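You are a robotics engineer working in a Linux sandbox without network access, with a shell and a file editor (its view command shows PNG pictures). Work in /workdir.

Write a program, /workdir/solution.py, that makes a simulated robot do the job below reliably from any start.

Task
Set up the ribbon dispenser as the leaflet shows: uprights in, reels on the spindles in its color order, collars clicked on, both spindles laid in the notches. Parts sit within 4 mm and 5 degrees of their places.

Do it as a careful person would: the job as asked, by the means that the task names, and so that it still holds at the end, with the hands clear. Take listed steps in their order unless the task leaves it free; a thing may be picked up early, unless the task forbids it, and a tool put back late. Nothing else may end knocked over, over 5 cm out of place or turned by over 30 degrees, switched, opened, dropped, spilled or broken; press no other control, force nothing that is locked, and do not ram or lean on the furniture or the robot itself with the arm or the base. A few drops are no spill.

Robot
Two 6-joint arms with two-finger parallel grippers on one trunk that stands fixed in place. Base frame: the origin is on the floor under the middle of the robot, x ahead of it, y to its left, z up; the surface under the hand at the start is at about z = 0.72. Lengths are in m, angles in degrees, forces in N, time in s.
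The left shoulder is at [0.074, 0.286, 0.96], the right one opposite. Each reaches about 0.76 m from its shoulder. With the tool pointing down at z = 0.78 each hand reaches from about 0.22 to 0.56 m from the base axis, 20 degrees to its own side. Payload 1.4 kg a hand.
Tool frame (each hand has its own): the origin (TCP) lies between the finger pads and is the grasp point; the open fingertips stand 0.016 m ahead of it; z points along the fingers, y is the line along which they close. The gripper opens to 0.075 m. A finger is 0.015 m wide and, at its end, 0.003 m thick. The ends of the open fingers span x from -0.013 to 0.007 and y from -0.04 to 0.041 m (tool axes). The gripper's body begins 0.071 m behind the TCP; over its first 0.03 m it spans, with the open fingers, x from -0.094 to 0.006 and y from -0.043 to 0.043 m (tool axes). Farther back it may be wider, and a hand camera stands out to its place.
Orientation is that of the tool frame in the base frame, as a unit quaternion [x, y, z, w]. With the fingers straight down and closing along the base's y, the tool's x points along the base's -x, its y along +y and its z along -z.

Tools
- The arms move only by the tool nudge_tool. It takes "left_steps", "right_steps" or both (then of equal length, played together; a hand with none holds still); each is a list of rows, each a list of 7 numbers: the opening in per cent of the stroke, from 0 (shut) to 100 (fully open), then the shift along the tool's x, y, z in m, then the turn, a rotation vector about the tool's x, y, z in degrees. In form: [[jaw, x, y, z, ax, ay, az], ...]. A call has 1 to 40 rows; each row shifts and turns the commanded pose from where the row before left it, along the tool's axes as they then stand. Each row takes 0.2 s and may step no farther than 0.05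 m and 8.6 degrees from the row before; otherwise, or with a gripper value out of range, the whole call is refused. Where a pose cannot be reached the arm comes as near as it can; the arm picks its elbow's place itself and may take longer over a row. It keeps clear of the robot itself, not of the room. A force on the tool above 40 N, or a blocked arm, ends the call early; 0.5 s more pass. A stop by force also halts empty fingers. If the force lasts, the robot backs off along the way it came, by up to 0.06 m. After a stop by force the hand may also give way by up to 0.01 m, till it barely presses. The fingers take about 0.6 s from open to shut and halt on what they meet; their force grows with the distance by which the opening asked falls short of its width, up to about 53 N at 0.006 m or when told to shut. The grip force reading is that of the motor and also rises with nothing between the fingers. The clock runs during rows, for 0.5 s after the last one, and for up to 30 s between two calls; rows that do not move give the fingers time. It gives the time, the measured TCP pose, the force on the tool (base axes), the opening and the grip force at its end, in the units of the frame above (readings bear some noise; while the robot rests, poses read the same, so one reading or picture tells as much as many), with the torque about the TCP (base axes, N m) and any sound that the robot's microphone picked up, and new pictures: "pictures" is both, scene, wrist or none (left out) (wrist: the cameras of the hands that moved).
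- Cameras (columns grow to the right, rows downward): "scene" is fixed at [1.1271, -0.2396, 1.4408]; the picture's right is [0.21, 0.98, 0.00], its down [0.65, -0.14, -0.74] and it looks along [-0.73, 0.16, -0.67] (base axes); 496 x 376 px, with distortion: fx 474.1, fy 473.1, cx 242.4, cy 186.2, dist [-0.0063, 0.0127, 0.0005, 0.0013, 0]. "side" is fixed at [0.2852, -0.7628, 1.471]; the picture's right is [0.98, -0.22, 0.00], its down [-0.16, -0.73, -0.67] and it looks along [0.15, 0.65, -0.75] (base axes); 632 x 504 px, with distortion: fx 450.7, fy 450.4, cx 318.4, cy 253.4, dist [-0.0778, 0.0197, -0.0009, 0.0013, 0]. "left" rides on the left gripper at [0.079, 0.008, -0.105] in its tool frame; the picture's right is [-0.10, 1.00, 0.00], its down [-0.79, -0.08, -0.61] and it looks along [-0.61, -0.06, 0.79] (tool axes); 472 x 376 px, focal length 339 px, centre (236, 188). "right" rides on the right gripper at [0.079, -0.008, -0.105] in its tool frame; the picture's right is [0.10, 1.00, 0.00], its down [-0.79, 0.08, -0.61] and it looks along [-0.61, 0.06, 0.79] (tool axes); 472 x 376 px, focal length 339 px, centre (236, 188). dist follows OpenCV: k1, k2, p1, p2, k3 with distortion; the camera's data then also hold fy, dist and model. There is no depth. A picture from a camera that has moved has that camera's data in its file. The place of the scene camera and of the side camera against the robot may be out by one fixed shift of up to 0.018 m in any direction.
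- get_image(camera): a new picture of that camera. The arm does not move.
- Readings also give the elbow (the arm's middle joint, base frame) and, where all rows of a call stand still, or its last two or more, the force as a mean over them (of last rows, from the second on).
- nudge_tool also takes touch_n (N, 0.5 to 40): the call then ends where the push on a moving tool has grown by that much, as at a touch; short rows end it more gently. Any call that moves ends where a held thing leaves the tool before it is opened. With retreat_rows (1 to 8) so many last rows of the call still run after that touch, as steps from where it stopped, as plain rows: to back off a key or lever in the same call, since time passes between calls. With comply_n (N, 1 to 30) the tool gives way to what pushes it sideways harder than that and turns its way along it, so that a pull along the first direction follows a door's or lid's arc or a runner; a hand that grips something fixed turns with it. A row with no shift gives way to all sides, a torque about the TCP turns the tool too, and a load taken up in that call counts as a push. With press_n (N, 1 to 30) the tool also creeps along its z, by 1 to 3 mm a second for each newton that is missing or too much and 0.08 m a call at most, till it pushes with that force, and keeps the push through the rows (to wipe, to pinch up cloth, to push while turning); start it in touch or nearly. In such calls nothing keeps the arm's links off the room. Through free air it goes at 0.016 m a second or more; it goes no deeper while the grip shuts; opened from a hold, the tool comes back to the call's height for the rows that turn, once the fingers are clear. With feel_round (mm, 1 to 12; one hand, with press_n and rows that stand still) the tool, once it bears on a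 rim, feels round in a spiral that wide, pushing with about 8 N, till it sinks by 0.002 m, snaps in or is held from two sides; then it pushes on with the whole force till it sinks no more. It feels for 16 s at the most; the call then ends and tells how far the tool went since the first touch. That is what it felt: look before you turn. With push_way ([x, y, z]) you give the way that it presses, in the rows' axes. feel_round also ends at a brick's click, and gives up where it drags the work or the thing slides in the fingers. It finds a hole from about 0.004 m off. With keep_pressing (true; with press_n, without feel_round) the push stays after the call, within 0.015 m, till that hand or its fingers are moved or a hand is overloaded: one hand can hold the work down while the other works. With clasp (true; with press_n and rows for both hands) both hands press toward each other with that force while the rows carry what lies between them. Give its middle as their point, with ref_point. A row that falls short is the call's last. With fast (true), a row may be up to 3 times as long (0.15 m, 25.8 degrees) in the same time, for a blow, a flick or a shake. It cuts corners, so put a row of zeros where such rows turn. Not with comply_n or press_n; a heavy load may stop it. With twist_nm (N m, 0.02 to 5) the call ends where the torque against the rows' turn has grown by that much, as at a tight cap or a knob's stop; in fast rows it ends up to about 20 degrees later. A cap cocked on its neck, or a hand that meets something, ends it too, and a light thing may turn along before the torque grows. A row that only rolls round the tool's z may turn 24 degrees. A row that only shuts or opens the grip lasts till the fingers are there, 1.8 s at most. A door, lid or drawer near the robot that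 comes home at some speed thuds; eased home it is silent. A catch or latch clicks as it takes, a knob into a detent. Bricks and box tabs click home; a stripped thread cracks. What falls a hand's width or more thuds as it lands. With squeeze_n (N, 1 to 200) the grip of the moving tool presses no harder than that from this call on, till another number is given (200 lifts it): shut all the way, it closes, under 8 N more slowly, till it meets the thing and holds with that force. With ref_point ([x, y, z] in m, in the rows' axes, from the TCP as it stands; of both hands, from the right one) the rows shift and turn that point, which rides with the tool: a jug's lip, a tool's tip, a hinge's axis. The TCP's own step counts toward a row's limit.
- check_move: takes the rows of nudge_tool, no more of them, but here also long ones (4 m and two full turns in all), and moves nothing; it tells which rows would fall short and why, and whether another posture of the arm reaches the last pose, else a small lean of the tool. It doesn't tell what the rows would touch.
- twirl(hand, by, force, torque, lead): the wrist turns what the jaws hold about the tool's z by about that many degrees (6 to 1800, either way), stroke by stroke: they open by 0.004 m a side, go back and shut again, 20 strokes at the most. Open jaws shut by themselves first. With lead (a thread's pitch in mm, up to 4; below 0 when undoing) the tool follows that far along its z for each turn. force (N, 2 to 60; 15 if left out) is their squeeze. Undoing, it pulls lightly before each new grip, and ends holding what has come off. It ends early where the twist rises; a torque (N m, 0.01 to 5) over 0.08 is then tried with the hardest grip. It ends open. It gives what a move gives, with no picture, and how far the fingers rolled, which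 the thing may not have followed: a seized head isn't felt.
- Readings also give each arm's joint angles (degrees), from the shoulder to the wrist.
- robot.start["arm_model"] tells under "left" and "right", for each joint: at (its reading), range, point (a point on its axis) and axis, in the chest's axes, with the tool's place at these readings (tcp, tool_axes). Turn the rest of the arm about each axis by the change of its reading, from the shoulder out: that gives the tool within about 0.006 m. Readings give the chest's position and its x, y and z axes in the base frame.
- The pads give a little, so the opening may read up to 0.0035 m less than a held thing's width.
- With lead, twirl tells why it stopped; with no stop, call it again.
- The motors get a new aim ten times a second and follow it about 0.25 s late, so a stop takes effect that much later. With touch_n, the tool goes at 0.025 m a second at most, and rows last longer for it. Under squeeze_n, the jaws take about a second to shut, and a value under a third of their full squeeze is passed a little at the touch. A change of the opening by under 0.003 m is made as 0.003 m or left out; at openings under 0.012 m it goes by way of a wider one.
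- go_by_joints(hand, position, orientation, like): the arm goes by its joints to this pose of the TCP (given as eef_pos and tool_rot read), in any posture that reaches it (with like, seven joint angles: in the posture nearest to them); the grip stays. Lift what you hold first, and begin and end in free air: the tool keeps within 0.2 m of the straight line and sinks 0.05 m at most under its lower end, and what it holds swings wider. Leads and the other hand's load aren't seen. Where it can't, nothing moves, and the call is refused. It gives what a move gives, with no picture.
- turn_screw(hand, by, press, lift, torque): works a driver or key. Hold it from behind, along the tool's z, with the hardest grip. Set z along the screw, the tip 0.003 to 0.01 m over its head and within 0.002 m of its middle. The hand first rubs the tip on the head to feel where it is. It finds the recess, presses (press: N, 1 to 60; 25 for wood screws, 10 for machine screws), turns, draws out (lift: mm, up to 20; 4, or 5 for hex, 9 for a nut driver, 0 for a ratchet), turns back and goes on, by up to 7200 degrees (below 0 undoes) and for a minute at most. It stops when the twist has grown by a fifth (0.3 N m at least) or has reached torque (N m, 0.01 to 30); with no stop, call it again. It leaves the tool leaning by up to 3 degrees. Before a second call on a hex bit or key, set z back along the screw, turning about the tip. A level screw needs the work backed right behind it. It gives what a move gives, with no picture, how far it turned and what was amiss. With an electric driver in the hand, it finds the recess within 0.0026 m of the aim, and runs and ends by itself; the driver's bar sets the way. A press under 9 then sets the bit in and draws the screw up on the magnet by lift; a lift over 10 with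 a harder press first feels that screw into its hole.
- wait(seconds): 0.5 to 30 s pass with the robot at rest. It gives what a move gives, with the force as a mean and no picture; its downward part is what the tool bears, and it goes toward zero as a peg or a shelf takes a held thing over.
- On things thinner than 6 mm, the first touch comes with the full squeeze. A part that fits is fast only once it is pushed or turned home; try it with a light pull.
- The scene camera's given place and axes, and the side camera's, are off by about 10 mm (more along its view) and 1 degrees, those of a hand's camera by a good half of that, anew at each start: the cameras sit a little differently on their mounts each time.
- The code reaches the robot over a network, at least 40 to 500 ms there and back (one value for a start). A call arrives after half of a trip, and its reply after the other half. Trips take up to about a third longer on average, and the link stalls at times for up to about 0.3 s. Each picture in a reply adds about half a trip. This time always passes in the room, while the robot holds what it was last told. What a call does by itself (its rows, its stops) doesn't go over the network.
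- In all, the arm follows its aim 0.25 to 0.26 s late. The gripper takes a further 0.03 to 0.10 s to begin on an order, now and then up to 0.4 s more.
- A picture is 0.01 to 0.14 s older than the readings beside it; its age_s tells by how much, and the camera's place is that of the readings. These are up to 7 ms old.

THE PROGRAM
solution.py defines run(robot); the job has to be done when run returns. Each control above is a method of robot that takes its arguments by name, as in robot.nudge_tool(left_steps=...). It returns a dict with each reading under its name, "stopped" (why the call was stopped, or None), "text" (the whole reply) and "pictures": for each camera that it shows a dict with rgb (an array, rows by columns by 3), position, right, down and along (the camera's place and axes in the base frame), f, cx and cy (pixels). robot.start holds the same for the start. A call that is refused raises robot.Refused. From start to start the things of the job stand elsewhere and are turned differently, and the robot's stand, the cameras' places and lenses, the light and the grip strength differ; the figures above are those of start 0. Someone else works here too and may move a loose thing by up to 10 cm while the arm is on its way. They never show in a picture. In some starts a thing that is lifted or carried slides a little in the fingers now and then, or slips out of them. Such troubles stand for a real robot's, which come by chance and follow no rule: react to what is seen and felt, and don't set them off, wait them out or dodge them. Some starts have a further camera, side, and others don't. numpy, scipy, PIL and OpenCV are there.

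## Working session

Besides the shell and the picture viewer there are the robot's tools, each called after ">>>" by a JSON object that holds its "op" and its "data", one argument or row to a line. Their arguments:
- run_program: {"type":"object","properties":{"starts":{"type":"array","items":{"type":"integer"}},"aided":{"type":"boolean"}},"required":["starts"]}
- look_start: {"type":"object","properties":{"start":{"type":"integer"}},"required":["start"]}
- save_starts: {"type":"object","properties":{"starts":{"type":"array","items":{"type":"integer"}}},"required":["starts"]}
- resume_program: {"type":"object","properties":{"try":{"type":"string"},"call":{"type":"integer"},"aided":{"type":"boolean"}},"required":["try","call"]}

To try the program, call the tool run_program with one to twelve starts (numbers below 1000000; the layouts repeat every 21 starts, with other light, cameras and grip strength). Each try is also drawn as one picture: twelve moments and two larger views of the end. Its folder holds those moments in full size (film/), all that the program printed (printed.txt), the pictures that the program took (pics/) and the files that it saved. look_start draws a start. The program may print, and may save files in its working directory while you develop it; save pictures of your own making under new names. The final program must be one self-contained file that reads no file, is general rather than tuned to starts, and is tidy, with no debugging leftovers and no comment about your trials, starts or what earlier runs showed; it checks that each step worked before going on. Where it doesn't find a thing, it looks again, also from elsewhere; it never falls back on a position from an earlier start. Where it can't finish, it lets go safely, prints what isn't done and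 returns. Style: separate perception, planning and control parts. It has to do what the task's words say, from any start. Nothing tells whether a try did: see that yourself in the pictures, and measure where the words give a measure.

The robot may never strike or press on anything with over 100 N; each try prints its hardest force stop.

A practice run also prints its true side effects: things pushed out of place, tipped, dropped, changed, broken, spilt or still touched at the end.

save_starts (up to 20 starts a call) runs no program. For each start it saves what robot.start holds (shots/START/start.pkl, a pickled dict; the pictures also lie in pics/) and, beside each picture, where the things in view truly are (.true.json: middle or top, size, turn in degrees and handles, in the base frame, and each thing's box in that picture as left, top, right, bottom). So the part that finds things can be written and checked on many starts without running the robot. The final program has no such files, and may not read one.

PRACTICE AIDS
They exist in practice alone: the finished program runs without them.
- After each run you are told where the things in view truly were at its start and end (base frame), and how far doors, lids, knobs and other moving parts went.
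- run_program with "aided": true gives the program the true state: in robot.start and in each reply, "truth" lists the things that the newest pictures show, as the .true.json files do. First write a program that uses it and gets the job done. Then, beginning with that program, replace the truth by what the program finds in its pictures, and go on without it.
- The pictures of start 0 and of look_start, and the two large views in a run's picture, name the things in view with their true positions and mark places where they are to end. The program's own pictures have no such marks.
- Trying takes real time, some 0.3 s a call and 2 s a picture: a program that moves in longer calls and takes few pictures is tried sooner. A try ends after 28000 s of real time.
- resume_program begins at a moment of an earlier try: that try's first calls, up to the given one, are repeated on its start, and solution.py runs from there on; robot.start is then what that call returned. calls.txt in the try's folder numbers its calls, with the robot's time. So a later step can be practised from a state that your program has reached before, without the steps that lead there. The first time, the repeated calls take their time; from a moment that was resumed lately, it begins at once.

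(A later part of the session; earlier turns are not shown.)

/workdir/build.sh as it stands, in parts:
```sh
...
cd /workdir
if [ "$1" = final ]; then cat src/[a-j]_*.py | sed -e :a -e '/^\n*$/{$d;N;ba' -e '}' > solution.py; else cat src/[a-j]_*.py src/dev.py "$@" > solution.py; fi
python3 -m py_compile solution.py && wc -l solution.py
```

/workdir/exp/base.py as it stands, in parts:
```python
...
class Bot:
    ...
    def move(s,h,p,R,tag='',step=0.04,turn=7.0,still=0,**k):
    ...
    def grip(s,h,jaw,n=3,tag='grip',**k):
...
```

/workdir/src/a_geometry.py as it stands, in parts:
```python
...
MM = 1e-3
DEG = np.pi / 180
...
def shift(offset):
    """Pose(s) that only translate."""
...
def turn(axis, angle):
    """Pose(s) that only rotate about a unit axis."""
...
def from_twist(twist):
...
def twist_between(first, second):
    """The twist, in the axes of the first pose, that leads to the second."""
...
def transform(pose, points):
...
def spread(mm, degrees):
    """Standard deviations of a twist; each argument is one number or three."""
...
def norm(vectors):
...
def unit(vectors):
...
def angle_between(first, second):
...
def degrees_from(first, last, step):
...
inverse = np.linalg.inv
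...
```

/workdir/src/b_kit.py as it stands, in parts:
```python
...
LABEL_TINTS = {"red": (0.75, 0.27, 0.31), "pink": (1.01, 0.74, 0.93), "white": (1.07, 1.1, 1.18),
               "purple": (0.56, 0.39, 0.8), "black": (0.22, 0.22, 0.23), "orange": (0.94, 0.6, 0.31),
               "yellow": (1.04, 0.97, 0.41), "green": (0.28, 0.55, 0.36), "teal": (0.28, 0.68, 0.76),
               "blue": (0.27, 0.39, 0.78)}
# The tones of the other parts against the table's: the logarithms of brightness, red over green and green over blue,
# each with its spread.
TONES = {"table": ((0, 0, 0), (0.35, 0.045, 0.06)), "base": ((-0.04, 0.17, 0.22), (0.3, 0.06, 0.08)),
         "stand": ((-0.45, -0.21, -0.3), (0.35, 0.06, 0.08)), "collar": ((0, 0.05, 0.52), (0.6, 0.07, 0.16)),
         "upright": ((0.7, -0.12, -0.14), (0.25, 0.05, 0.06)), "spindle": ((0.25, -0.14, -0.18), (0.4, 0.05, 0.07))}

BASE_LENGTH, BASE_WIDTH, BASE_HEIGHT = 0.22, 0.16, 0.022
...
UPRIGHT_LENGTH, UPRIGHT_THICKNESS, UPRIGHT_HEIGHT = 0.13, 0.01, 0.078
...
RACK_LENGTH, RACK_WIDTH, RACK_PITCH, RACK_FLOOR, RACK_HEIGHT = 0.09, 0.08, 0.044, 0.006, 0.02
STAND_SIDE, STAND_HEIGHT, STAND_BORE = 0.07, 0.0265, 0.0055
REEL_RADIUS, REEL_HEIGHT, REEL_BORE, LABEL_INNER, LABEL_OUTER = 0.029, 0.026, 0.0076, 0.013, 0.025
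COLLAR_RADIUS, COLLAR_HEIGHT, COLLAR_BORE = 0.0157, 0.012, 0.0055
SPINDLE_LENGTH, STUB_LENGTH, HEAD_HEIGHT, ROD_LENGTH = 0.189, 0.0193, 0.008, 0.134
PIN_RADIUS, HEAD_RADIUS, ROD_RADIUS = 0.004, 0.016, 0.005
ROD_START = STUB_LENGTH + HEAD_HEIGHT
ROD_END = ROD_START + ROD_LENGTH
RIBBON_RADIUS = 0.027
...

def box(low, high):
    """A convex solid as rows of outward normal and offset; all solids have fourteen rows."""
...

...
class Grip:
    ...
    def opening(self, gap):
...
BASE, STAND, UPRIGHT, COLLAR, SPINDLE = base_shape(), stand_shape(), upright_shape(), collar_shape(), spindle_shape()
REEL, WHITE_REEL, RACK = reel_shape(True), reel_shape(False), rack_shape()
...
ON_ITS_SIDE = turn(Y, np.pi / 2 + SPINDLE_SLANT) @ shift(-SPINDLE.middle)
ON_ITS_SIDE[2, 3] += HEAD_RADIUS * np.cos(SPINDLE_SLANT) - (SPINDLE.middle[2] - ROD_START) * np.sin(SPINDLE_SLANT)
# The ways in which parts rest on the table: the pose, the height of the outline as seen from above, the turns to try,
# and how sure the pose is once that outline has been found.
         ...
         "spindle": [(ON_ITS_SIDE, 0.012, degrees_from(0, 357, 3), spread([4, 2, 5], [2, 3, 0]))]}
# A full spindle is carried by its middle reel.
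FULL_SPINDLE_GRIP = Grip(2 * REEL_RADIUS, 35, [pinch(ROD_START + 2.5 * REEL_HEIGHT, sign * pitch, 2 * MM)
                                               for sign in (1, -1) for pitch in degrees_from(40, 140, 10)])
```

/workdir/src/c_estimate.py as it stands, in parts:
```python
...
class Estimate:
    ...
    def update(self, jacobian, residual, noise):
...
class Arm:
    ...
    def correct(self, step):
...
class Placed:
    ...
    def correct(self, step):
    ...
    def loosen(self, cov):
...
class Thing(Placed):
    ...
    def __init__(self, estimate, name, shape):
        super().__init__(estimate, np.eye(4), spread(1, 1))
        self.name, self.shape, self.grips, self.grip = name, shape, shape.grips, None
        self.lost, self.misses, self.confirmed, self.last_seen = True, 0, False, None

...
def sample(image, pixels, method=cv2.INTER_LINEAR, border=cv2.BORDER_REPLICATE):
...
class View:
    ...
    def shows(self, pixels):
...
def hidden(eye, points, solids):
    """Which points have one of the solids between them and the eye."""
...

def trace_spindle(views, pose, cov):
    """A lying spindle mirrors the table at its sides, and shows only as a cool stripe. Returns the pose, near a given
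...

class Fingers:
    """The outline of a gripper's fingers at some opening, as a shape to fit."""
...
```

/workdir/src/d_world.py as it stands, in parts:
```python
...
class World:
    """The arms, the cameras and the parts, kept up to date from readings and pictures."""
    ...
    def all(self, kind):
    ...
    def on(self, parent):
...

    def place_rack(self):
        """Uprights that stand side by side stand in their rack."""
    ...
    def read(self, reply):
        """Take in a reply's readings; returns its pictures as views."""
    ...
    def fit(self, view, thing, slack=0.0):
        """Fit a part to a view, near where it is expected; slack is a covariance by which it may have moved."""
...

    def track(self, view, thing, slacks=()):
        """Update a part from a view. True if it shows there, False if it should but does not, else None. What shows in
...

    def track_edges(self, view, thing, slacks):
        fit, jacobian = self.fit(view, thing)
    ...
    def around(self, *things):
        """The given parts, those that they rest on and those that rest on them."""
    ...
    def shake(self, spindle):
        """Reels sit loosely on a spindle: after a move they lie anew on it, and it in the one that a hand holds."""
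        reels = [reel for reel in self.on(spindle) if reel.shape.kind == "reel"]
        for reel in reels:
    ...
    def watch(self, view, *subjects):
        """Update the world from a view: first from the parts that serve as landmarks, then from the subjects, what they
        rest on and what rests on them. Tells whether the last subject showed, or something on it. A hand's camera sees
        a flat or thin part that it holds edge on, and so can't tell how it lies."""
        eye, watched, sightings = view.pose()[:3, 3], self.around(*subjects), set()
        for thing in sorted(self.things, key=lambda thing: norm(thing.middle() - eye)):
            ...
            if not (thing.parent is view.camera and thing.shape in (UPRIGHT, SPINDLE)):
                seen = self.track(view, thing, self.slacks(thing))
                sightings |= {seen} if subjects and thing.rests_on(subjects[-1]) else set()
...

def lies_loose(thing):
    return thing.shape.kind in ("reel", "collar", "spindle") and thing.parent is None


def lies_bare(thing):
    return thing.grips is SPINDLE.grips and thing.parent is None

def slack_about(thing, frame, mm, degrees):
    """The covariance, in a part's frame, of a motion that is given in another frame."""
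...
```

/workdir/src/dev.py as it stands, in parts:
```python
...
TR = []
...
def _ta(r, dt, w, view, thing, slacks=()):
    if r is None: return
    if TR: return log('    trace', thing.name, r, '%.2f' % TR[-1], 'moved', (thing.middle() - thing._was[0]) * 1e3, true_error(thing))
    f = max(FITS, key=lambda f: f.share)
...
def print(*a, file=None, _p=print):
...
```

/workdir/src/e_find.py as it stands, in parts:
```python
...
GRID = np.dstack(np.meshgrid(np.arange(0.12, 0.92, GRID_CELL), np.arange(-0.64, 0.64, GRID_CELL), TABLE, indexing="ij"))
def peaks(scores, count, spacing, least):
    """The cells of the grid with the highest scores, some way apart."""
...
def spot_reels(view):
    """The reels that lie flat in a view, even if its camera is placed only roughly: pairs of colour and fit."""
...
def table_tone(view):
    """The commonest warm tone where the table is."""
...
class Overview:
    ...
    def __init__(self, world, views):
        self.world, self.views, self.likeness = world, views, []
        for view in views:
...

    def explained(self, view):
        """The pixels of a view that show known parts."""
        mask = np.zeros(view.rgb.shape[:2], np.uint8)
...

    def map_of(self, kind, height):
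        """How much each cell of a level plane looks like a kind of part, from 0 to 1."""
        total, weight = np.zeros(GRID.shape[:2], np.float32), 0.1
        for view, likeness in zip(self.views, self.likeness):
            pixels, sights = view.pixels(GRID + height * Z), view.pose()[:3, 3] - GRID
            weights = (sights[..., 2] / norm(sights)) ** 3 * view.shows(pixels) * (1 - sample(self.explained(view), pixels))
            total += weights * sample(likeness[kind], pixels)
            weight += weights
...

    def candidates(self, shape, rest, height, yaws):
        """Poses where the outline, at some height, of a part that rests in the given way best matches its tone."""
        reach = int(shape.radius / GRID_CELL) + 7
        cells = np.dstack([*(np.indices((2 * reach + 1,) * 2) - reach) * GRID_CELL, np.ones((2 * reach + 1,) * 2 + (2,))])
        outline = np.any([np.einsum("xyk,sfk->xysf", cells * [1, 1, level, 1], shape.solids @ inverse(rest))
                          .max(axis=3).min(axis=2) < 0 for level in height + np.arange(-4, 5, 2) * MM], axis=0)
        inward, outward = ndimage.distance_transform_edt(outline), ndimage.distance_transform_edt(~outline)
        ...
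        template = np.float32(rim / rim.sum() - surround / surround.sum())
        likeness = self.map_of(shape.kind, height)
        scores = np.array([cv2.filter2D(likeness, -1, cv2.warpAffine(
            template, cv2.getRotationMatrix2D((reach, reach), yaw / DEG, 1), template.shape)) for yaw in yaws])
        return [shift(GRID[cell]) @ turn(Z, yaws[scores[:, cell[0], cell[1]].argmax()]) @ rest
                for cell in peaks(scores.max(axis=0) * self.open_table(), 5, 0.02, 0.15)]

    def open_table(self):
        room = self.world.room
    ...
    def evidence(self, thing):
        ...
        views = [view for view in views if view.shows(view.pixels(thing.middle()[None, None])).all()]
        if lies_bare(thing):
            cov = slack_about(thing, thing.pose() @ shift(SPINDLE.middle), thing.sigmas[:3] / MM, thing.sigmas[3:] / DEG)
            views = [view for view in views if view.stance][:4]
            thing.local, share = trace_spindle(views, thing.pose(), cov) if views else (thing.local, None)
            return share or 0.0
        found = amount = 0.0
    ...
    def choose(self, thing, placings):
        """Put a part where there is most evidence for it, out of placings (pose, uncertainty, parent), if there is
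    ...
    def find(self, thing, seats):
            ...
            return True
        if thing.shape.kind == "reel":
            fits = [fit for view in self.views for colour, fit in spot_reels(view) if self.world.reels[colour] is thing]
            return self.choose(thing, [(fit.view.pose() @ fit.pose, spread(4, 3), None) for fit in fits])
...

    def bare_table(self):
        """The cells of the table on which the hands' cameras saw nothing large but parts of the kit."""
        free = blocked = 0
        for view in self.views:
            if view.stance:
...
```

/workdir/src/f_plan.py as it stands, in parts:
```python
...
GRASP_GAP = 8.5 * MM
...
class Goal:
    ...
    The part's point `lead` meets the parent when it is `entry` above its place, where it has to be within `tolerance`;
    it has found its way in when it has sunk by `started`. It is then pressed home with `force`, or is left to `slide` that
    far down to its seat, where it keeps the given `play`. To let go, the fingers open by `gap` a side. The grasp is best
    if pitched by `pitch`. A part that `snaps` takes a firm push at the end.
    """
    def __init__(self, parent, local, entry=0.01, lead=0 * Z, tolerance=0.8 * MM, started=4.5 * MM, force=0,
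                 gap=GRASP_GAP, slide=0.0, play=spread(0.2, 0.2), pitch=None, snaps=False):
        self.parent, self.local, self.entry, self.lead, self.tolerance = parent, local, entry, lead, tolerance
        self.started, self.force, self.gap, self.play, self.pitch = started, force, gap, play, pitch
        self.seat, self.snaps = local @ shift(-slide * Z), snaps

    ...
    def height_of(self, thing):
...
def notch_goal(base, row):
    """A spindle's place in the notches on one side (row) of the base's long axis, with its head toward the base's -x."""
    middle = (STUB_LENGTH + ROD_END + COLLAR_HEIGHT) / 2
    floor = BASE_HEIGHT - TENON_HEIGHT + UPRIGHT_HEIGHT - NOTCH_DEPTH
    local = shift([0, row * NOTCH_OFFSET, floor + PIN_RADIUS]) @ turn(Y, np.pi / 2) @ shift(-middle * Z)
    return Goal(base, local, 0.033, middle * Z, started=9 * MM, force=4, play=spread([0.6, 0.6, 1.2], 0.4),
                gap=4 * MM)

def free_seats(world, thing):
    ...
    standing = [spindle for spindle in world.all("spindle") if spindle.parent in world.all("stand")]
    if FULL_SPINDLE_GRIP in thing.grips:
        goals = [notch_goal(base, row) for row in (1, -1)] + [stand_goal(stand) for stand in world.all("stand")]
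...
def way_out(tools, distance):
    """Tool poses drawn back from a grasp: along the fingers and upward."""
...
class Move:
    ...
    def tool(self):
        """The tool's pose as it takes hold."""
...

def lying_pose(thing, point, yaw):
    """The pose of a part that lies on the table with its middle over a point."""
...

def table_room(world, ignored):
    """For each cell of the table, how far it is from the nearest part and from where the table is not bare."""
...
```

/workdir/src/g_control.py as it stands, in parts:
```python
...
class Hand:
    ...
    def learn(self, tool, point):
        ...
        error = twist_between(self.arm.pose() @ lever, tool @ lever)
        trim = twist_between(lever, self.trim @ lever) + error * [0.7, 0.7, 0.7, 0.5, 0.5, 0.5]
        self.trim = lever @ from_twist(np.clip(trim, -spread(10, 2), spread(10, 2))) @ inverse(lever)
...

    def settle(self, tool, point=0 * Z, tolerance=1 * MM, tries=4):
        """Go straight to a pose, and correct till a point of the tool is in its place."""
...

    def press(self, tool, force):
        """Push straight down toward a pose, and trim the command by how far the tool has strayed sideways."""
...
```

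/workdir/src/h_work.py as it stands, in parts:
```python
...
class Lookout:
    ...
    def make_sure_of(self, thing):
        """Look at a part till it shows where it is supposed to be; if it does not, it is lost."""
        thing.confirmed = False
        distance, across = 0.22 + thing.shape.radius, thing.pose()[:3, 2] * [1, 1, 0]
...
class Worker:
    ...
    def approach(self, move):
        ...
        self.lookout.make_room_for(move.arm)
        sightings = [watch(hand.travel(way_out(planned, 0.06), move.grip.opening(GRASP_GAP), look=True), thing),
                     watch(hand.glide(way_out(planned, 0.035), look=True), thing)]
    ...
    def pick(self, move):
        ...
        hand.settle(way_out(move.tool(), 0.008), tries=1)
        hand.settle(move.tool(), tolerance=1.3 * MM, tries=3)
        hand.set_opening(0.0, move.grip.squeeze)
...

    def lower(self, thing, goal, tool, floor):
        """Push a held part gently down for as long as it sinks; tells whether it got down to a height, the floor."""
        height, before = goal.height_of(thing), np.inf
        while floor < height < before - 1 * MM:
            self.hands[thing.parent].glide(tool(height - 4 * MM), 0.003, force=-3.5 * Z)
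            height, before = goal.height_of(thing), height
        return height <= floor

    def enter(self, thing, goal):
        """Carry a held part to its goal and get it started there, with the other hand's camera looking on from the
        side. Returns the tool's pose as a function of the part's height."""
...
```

```bash
cd /workdir; cat > /tmp/e.py <<'E'
import sys;sys.path.insert(0,'tools')
from sub import *
P,W,D,F,C,K,S='src/f_plan.py','src/h_work.py','src/d_world.py','src/e_find.py','src/g_control.py','src/b_kit.py','src/c_estimate.py'
sub(K,"# The tones of the other parts against","# The tones of the parts and ribbons against")
sub(K,"red over green and green over blue,\n# each with","red over green and green over\n# blue, each with")
sub(K,"(0.4, 0.05, 0.07))}",'''(0.4, 0.05, 0.07)),
         "red": ((-0.6, 1.1, -0.16), (0.45, 0.35, 0.12)), "pink": ((0.1, 0.34, -0.28), (0.4, 0.1, 0.08)),
         "white": ((0.25, -0.09, -0.11), (0.4, 0.03, 0.04)), "purple": ((-0.5, 0.34, -0.8), (0.45, 0.14, 0.25)),
         "black": ((-1.3, -0.02, -0.06), (0.5, 0.06, 0.09)), "orange": ((-0.3, 0.47, 0.7), (0.45, 0.13, 0.27)),
         "yellow": ((0, 0.05, 1.0), (0.45, 0.06, 0.32)), "green": ((-0.65, -0.7, 0.42), (0.5, 0.25, 0.18)),
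         "teal": ((-0.45, -0.9, -0.15), (0.5, 0.33, 0.07)), "blue": ((-0.55, -0.4, -0.76), (0.5, 0.18, 0.2))}''')
sub(K,"def box(low","def box(low") 
between(K,"# The ways in which parts rest","# A full spindle is carried",'''# The ways in which parts rest on the table, as laid out and after a fall: the pose, the height of the outline as seen
# from above, the turns to try, and how sure the pose is once that outline has been found.
RESTS = {"base": (np.eye(4), BASE_HEIGHT, degrees_from(-180, -3, 3), spread([2, 2, 0.1], [0.05, 0.05, 2])),
         "stand": (np.eye(4), STAND_HEIGHT, degrees_from(0, 85, 5), spread([3, 3, 0.1], [0.05, 0.05, 4])),
         "reel": (np.eye(4), REEL_HEIGHT, [0.0], spread([4, 4, 0.1], 0.1)),
         "collar": (np.eye(4), COLLAR_HEIGHT, [0.0], spread([2, 2, 0.1], 0.1)),
         "upright": (shift(RACK_FLOOR * Z), RACK_FLOOR + UPRIGHT_HEIGHT, degrees_from(0, 177, 3),
                     spread([3, 3, 0.2], [0.7, 0.2, 2])),
         "spindle": (ON_ITS_SIDE, 0.012, degrees_from(0, 357, 3), spread([4, 2, 5], [2, 3, 0]))}
FALLEN = {shape.kind: (shift(height * Z) @ turn(X, np.pi / 2) @ shift(-shape.middle), 1.4 * height, yaws,
                       spread([4, 1, 4], [1, 8, 1]))
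          for shape, height, yaws in ((REEL, REEL_RADIUS, degrees_from(0, 170, 10)),
                                      (COLLAR, COLLAR_RADIUS, degrees_from(0, 170, 10)),
                                      (UPRIGHT, UPRIGHT_THICKNESS / 2, degrees_from(0, 356, 4)))}
''')
sub(S,'''        self.name, self.shape, self.grips, self.grip = name, shape, shape.grips, None
''','''        self.name, self.tone, self.shape, self.grips, self.grip = name, name.split()[0], shape, shape.grips, None
''')
between(S,"def trace_spindle(","class Fingers:",'''def stripe_pairs():
    """A bare spindle mirrors the table at its sides, and shows only as a cool stripe. These are pairs of points, on the
    stripe and beside it; each point is given across the line of sight, toward the eye and along the spindle."""
    head, tip = STUB_LENGTH + HEAD_HEIGHT / 2, SPINDLE_LENGTH
    pairs = [[[0, 0, z], [side * 0.009, 0, z]] for z in np.linspace(ROD_START + 0.012, tip - 0.006, 20) for side in (-1, 1)]
    pairs += 3 * [[[side * 0.009, 0, head], [side * 0.022, 0, head]] for side in (-1, 1)]
    pairs += [np.outer([end - way * gap, end + way * gap], Z)
              for end, way in ((0, -1), (tip, 1)) for gap in (0.003, 0.005, 0.008)]
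    return np.array(pairs)


def ribbon_pairs(level):
    """Such pairs of points on and beside the ribbon of a reel that has so many others between it and the head."""
    middle, pairs = (ROD_START + (level + 0.5) * ROD_LENGTH / 5) * Z, []
    for side, gap, place in itertools.product((-1, 1), (2 * MM, 4.5 * MM), (-1, 0, 1)):
        pairs.append([middle + side * (RIBBON_RADIUS + way) * X + place * 7 * MM * Z for way in (-gap, gap)])
        pairs.append([middle + RIBBON_RADIUS * unit(0.8 * place * X + Y) + side * (REEL_HEIGHT / 2 - 2 * MM + way) * Z
                      for way in (-gap, gap)])
    return np.array(pairs)


def trace_spindle(sights, pose, cov):
    """The pose of a spindle, near a given one, under which most pairs of points show their contrast, and the share of
    those that do; None if too few are in view. A sight is a view, an image of it, pairs and the solids that may hide them."""
    def points(view, pairs, steps):
        across, toward, along = pairs.reshape(-1, 3).T[..., None]
        axes = unit((Z + np.cross(steps[:, 3:], Z)) @ pose[:3, :3].T)[:, None]
        line = transform(pose, steps[:, :3])[:, None] + axes * along
        aside = unit(np.cross(axes, line - view.pose()[:3, 3]))
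        return line + across * aside + toward * np.cross(axes, aside)

    free = [~hidden(view.pose()[:3, 3], points(view, pairs, np.zeros((1, 6)))[0, ::2], screens)
            for view, _, pairs, screens in sights]
    mean, scatter, stiffness, dice = np.zeros(6), cov, np.linalg.pinv(cov, 1e-9), np.random.default_rng(0)
    for _ in range(7):
        steps, found, amount = dice.multivariate_normal(mean, scatter, 600, check_valid="ignore"), 0.0, 0.0
        for (view, image, pairs, _), unhidden in zip(sights, free):
            pixels = view.pixels(points(view, pairs, steps))
            values, shown = sample(image, pixels), view.shows(pixels)
            shown = shown[:, ::2] & shown[:, 1::2] & unhidden
            found = found + np.sum(np.clip(values[:, ::2] - values[:, 1::2] - 0.2, 0, 1) * shown, axis=1)
            amount = amount + shown.sum(axis=1)
        shares = found / (amount + 5)
        best = np.argsort(0.004 * np.sum(steps @ stiffness * steps, axis=1) - shares)[:40]
        mean, scatter = steps[best].mean(axis=0), 1.2 * np.cov(steps[best].T) + 0.05 * scatter
    return pose @ from_twist(mean), shares[best].mean() if amount[best].mean() > 20 else None


''')
between(D,"    def track(self","    def track_edges(",'''    def likeness(self, view, tone):
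        """How much each pixel of a view has a certain tone rather than that of the wood, from 0 to 1."""
        tones = view.tones - self.table_tones[view.camera]
        odds = {name: np.exp(-0.5 * np.sum(((tones - np.float32(TONES[name][0])) / np.float32(TONES[name][1])) ** 2, axis=2))
                for name in {tone, "table", "base" if tone in LABEL_TINTS else "table"}}
        return odds[tone] / (sum(odds.values()) + 0.02)

    def trace(self, views, spindle, cov):
        """Find a spindle near where it is expected: a full one by its ribbons, a bare one by its stripe."""
        sights = []
        for view in views:
            screens = self.screens(view.pose()[:3, 3], spindle.middle(), SPINDLE.radius, [spindle] + self.on(spindle))
            marks = [(1.4 * self.likeness(view, reel.tone), ribbon_pairs(level))
                     for level, reel in enumerate(self.reels_on(spindle))] or [(-view.warmth / 0.15, stripe_pairs())]
            sights += [(view, *mark, screens) for mark in marks]
        return trace_spindle(sights, spindle.pose(), cov)

    def track(self, view, thing, slacks=()):
        """Update a part from a view. True if it shows there, False if it should but does not, else None. While a
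        spindle is being filled, what shows in its place on it vouches for it."""
        middle = transform(inverse(view.pose()), thing.middle())
        if angle_between(middle, Z) - np.arcsin(min(1.0, thing.shape.radius / norm(middle))) > 42 * DEG:
            return None
        if lies_bare(thing) or is_full(thing):
            method = self.track_ribbons if is_full(thing) else self.track_stripe
            seen = method(view, thing) if slacks and view.stance else None
        else:
            seen = self.track_edges(view, thing, slacks)
        thing.misses += seen is False
        vouches = thing.parent in self.all("spindle") and not is_full(thing.parent) and norm(thing.local[:2, 3]) < ROD_RADIUS
        for part in [thing, thing.parent][:1 + vouches] if seen else ():
            part.misses, part.confirmed = 0, True
        return seen

    def track_stripe(self, view, spindle):
        """Only a view from the side that shows both ends of a spindle tells where it lies along its axis."""
        ends = transform(spindle.pose(), np.outer([-0.015, SPINDLE_LENGTH + 0.015], Z))
        sight = unit(spindle.middle() - view.pose()[:3, 3])
        whole = view.shows(view.pixels(ends[None])).all() and abs(sight @ spindle.pose()[:3, 2]) < 0.65
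        heading = shift(spindle.middle()) @ turn(Z, np.arctan2(*spindle.pose()[[1, 0], 2]))
        pose, share = self.trace([view], spindle, slack_about(spindle, heading, [12 * whole, 12, 0], [0, 0, 8]))
        if share is None or share < self.LEAST_SHARE["spindle"]:
            return None if share is None else False
        spindle.local = pose
        return True

    def track_ribbons(self, view, spindle):
        """The ribbons tell roughly where a full spindle is, and its edges tell the rest."""
        slacks = self.slacks(spindle)
        (_, unmoved), (pose, share) = (self.trace([view], spindle, cov) for cov in (0.2 * slacks[0], slacks[-1]))
        if share is None or share < self.LEAST_SHARE["spindle"]:
            return None if share is None or share > self.CHANCE_SHARE else False
        if share > (unmoved or 0) + 0.1:
            spindle.correct(twist_between(spindle.pose(), pose))
            spindle.loosen(slacks[0])
        self.track_edges(view, spindle, slacks[:1])
        return True

''')
sub(D,"    def place_rack(",'''    def reels_on(self, spindle):
        return sorted((thing for thing in self.on(spindle) if thing.shape.kind == "reel"), key=lambda reel: reel.local[2, 3])

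    def place_rack(''')
sub(D,'''[reel for reel in self.on(spindle) if reel.shape.kind == "reel"]''',"self.reels_on(spindle)")
sub(D,"Tells whether the last subject showed, or something on it. A hand's camera sees\n        a flat","Tells whether the last subject showed. A hand's camera sees\n        a flat")
sub(D,"self.around(*subjects), set()","self.around(*subjects), {}")
between(D,"                seen = self.track(view, thing, self.slacks(thing))","\n\ndef lies_loose",'''                sightings[thing] = self.track(view, thing, self.slacks(thing))
        return sightings.get(subjects[-1]) if subjects else None
''')
sub(D,"def lies_bare(",'''def is_full(thing):
    return FULL_SPINDLE_GRIP in thing.grips


def lies_bare(''')
s=open(P).read().replace("FULL_SPINDLE_GRIP in thing.grips","is_full(thing)");open(P,'w').write(s)
i=s.index("def lying_pose(");j=s.index("def table_room(");lp=s[i:j];sub(P,lp,"");sub(D,"def slack_about(",lp+"def slack_about(")
between(F,"        self.world, self.views, self.likeness","\n    def explained",'''        self.world, self.views = world, views
        for camera in {view.camera for view in views} - set(world.table_tones):
            tones = [table_tone(view) for view in views if view.camera is camera]
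            world.table_tones[camera] = np.median(tones, axis=0).astype(np.float32)
''')
sub(F,'''kind, height):
        """How much each cell of a level plane looks like a kind of part, from 0 to 1."""''','''tone, height):
        """How much each cell of a level plane has a certain tone, from 0 to 1."""''')
sub(F,"for view, likeness in zip(self.views, self.likeness):","for view in self.views:")
sub(F,"sample(likeness[kind], pixels)","sample(self.world.likeness(view, tone), pixels)")
sub(F,'''shape, rest, height, yaws):
        """Poses where the outline, at some height, of a part that rests in the given way best matches its tone."""
        reach''','''thing, level, rest, height, yaws, sigmas):
        """Placings where the outline of a part that rests on some level, in the given way, best matches its tone."""
        shape, rest, height = thing.shape, shift(level * Z) @ rest, level + height
        reach''')
sub(F,"cells * [1, 1, level, 1]","cells * [1, 1, z, 1]");sub(F,"for level in height +","for z in height +")
sub(F,"self.map_of(shape.kind, height)","self.map_of(thing.tone, height)")
sub(F,"[shift(GRID[cell]) @ turn(Z, yaws[scores[:, cell[0], cell[1]].argmax()]) @ rest\n","[(shift(GRID[cell]) @ turn(Z, yaws[scores[:, cell[0], cell[1]].argmax()]) @ rest, sigmas, None)\n")
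sub(F,"    def open_table(",'''    def rolls(self, spindle):
        """Placings of a full spindle that lies where the colours of its first and fourth reels show side by side."""
        spots = [[GRID[cell] for cell in peaks(cv2.blur(self.map_of(reel.tone, 0.045), (11, 11)), 4, 0.04, 0.2)]
                 for reel in self.world.reels_on(spindle)[::3]]
        return [(lying_pose(spindle, first + 0.7 * (fourth - first), np.arctan2(*(fourth - first)[[1, 0]])),
                 spread([8, 5, 5], [6, 5, 0]), None)
                for first, fourth in itertools.product(*spots) if abs(norm(fourth - first) - 3 * REEL_HEIGHT) < 0.025]

    def open_table(''')
sub(F,"        if lies_bare(thing):","        if lies_bare(thing) or is_full(thing):")
sub(F,'''            thing.local, share = trace_spindle(views, thing.pose(), cov) if views else (thing.local, None)
''','''            pose, share = self.world.trace(views, thing, cov) if views else (thing.pose(), None)
            thing.correct(twist_between(thing.pose(), pose))
''')
between(F,'''        if thing.shape.kind == "reel":
            fits''',"\n    def bare_table",'''        if is_full(thing):
            return self.choose(thing, self.rolls(thing))
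        if thing.shape.kind == "reel":
            fits = [fit for view in self.views for colour, fit in spot_reels(view) if colour == thing.tone]
            if self.choose(thing, [(fit.view.pose() @ fit.pose, spread(4, 3), None) for fit in fits]):
                return True
        rests = [(0.0, RESTS[thing.shape.kind])]
        if thing.last_seen is not None:
            rests = [(level, ways[thing.shape.kind]) for level in (0.0, BASE_HEIGHT) for ways in (RESTS, FALLEN)
                     if thing.shape.kind in ways]
        return any(self.choose(thing, self.candidates(thing, level, *rest)) for level, rest in rests)
''')
# laying
sub(P,"middle = (STUB_LENGTH + ROD_END + COLLAR_HEIGHT) / 2","middle = (STUB_LENGTH + ROD_END + COLLAR_HEIGHT) / 2 - 1.3 * MM")
sub(P,"started=9 * MM, force=4, play=spread([0.6, 0.6, 1.2], 0.4),\n                gap=4 * MM)","started=0.027, force=4, play=spread([1.2, 1.2, 1.5], 0.4),\n                gap=4 * MM, sway=5 * MM * Z)")
sub(P,"pitch=None, snaps=False):","pitch=None, snaps=False, sway=0 * Z):")
sub(P,"self.seat, self.snaps = local @ shift(-slide * Z), snaps","self.seat, self.snaps, self.sway = local @ shift(-slide * Z), snaps, sway")
sub(P,"it has found its way in when it has sunk by `started`. It is then pressed home with `force`, or is left to `slide` that\n    far down to its seat, where it keeps the given `play`. To let go, the fingers open by `gap` a side. The grasp is best\n    if pitched",
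"swaying to and fro by `sway`, it has found its way in when it has sunk by `started`. It is then pressed home with\n    `force`, or is left to `slide` that far down to its seat, where it keeps the given `play`. To let go, the fingers open\n    by `gap` a side. The grasp is best if pitched")
between(W,"    def lower(","    def enter(",'''    def lower(self, thing, goal, tool, floor):
        """Push a held part gently down for as long as it sinks; tells whether it got down to a height, the floor."""
        heights, sway = [np.inf] * 3 + [goal.height_of(thing)], goal.pose()[:3, :3] @ goal.sway * (floor > 0)
        while floor < heights[-1] < heights[-4 if sway.any() else -2] - 1 * MM:
            aside = shift(sway * (-1) ** len(heights) * min(len(heights) / 4, 2))
            self.hands[thing.parent].glide(aside @ tool(heights[-1] - 4 * MM), 0.003, force=-3.5 * Z)
            heights.append(goal.height_of(thing))
        return heights[-1] <= floor

''')
between(W,"        sightings = [watch(","            thing.confirmed = False",'''        from_afar = watch(hand.travel(way_out(planned, 0.06), move.grip.opening(GRASP_GAP), look=True), thing)
        seen = watch(hand.glide(way_out(planned, 0.035), look=True), thing)
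        if (from_afar if seen is None else seen) is False or norm(move.tool()[:3, 3] - planned[:3, 3]) > 8 * MM:
''')
sub(W,"tolerance=1.3 * MM, tries=3)","tolerance=1.3 * MM)")
between(C,"    def settle(","    def press(",'''    def settle(self, tool, point=0 * Z, tolerance=1 * MM, tries=10):
        """Go straight to a pose, and correct till a point of the tool is in its place; the tolerance grows by and by."""
        for attempt in range(tries):
            self.glide(tool, 0.008)
            if self.learn(tool, point) < tolerance * (1 + attempt / 8):
                return

''')
sub(C,"error * [0.7, 0.7, 0.7, 0.5, 0.5, 0.5]","0.55 * error")
sub('src/dev.py',"'%.2f' % TR[-1], 'moved'","*['%.2f' % (t or 0) for t in TR], 'moved'")
E
python3 /tmp/e.py && ./build.sh; cat > tools/t34.py <<'E'
from grab import *
import glob,time
G=module();globals().update({k:v for k,v in G.items() if k not in('print','__name__')});np.set_printoptions(precision=0)
for p in sorted(glob.glob('/tmp/g/fs*.pkl')):
  o=[];t0=time.time()
  for run,n,v,cam,was,T,e,scr,cols,tt,par,slacks in pickle.load(open(p,'rb'))[1][:27]:
    v.pose=lambda:cam;w=types.SimpleNamespace(table_tones={None:tt})
    S=[(v,1.4*World.likeness(w,v,c),ribbon_pairs(i),scr) for i,c in enumerate(cols)]
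    (_,u),(P,sh)=(trace_spindle(S,was,c) for c in(.2*slacks[0],slacks[-1]))
    err=lambda P:min((norm(transform(P,SPINDLE.middle)-e-t['centre']) for t in T if t['name'].endswith('spindle')))*1e3
    o.append('%d%s %.0f/%.0f %.0f>%.0f'%(n,par[0],100*(u or 0),100*(sh or 0),err(was),err(P)))
  print(run,'%.1fs'%((time.time()-t0)/len(o)),'; '.join(o))
E
python3 tools/t34.py
```

```text
2374 solution.py
65 0.4s 477s 34/59 2>9; 479s 42/71 2>3; 480s 35/64 2>3; 490t 84/84 3>1; 492t 74/75 2>1; 493t 66/66 2>1; 502h 44/65 4>3; 516b 32/60 19>18; 517b 15/41 19>10; 519b 9/52 19>9; 520b 4/40 17>22; 521b 9/32 17>24; 522b 32/63 17>9; 523b 4/41 17>21; 524b 7/30 17>23; 525b 32/68 17>9; 526b 5/19 16>21; 527b 4/10 16>16; 547b 3/13 19>11; 548b 0/0 19>18; 549b 11/57 19>6; 551b 10/52 19>5; 553s 40/65 2>8; 554s 49/69 2>3; 555s 38/65 2>3; 561b 30/50 16>11; 562b 0/0 16>11
67 0.4s 495s 41/58 1>10; 497s 12/14 1>2; 498s 11/13 1>2; 505h 71/82 2>3; 517b 15/17 1>3; 518b 76/80 2>3; 520s 32/55 1>7; 521s 38/65 1>3; 522s 46/68 1>2; 529b 79/80 2>2; 539b 78/81 3>3; 540b 0/0 3>3; 540h 0/0 1>1; 549b 79/80 3>2; 550b 0/0 2>2; 550h 0/0 1>1; 563b 64/66 2>2; 563b 16/68 18>13; 564b 0/0 2>2; 564b 0/0 18>18; 566b 21/47 18>7; 567b 68/69 2>1; 568b 17/47 18>7
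69 0.4s 567s 42/64 3>8; 569s 48/66 3>5; 570s 32/60 3>6; 581t 77/82 4>3; 583t 60/60 1>1; 584t 54/54 1>1; 593h 55/58 3>1; 606b 2/48 18>17; 607b 15/38 18>7; 609b 23/65 18>5; 610s 35/62 1>8; 611s 26/43 1>3; 612s 34/60 1>4; 619b 32/56 17>7; 633b 25/69 18>8; 633b 23/45 17>12; 634b 0/0 18>18; 634b 0/0 17>17; 635b 23/51 18>7; 636b 30/52 17>6; 637b 23/55 19>6
82 0.4s 523s 37/55 1>8; 525s 31/52 1>4; 526s 25/50 1>4; 536t 73/79 7>3; 538t 65/65 4>2; 539t 61/61 4>1; 556h 0/0 2>2; 568b 60/62 1>3; 569b 0/0 1>1; 570s 36/45 2>3; 571s 38/55 2>3; 572s 42/62 2>3; 580b 79/82 0>3; 590b 64/84 1>3; 591h 0/0 2>2; 591b 0/0 1>1; 599b 79/81 1>4; 600h 0/0 2>2; 600b 0/0 1>0; 612b 76/77 2>3; 612b 75/78 1>2; 613b 0/0 1>1; 613b 0/0 1>0; 615b 80/84 0>3; 616b 76/80 2>3
```

```bash
cd /workdir && ls && wc -l src/*.py
```

```text
__pycache__
build.sh
exp
pics
runs
shots
solution.py
src
start0
tools
v
   209 src/a_geometry.py
   224 src/b_kit.py
   475 src/c_estimate.py
   274 src/d_world.py
    76 src/dev.py
   213 src/e_find.py
   428 src/f_plan.py
   119 src/g_control.py
   298 src/h_work.py
    58 src/i_job.py
  2374 total
```

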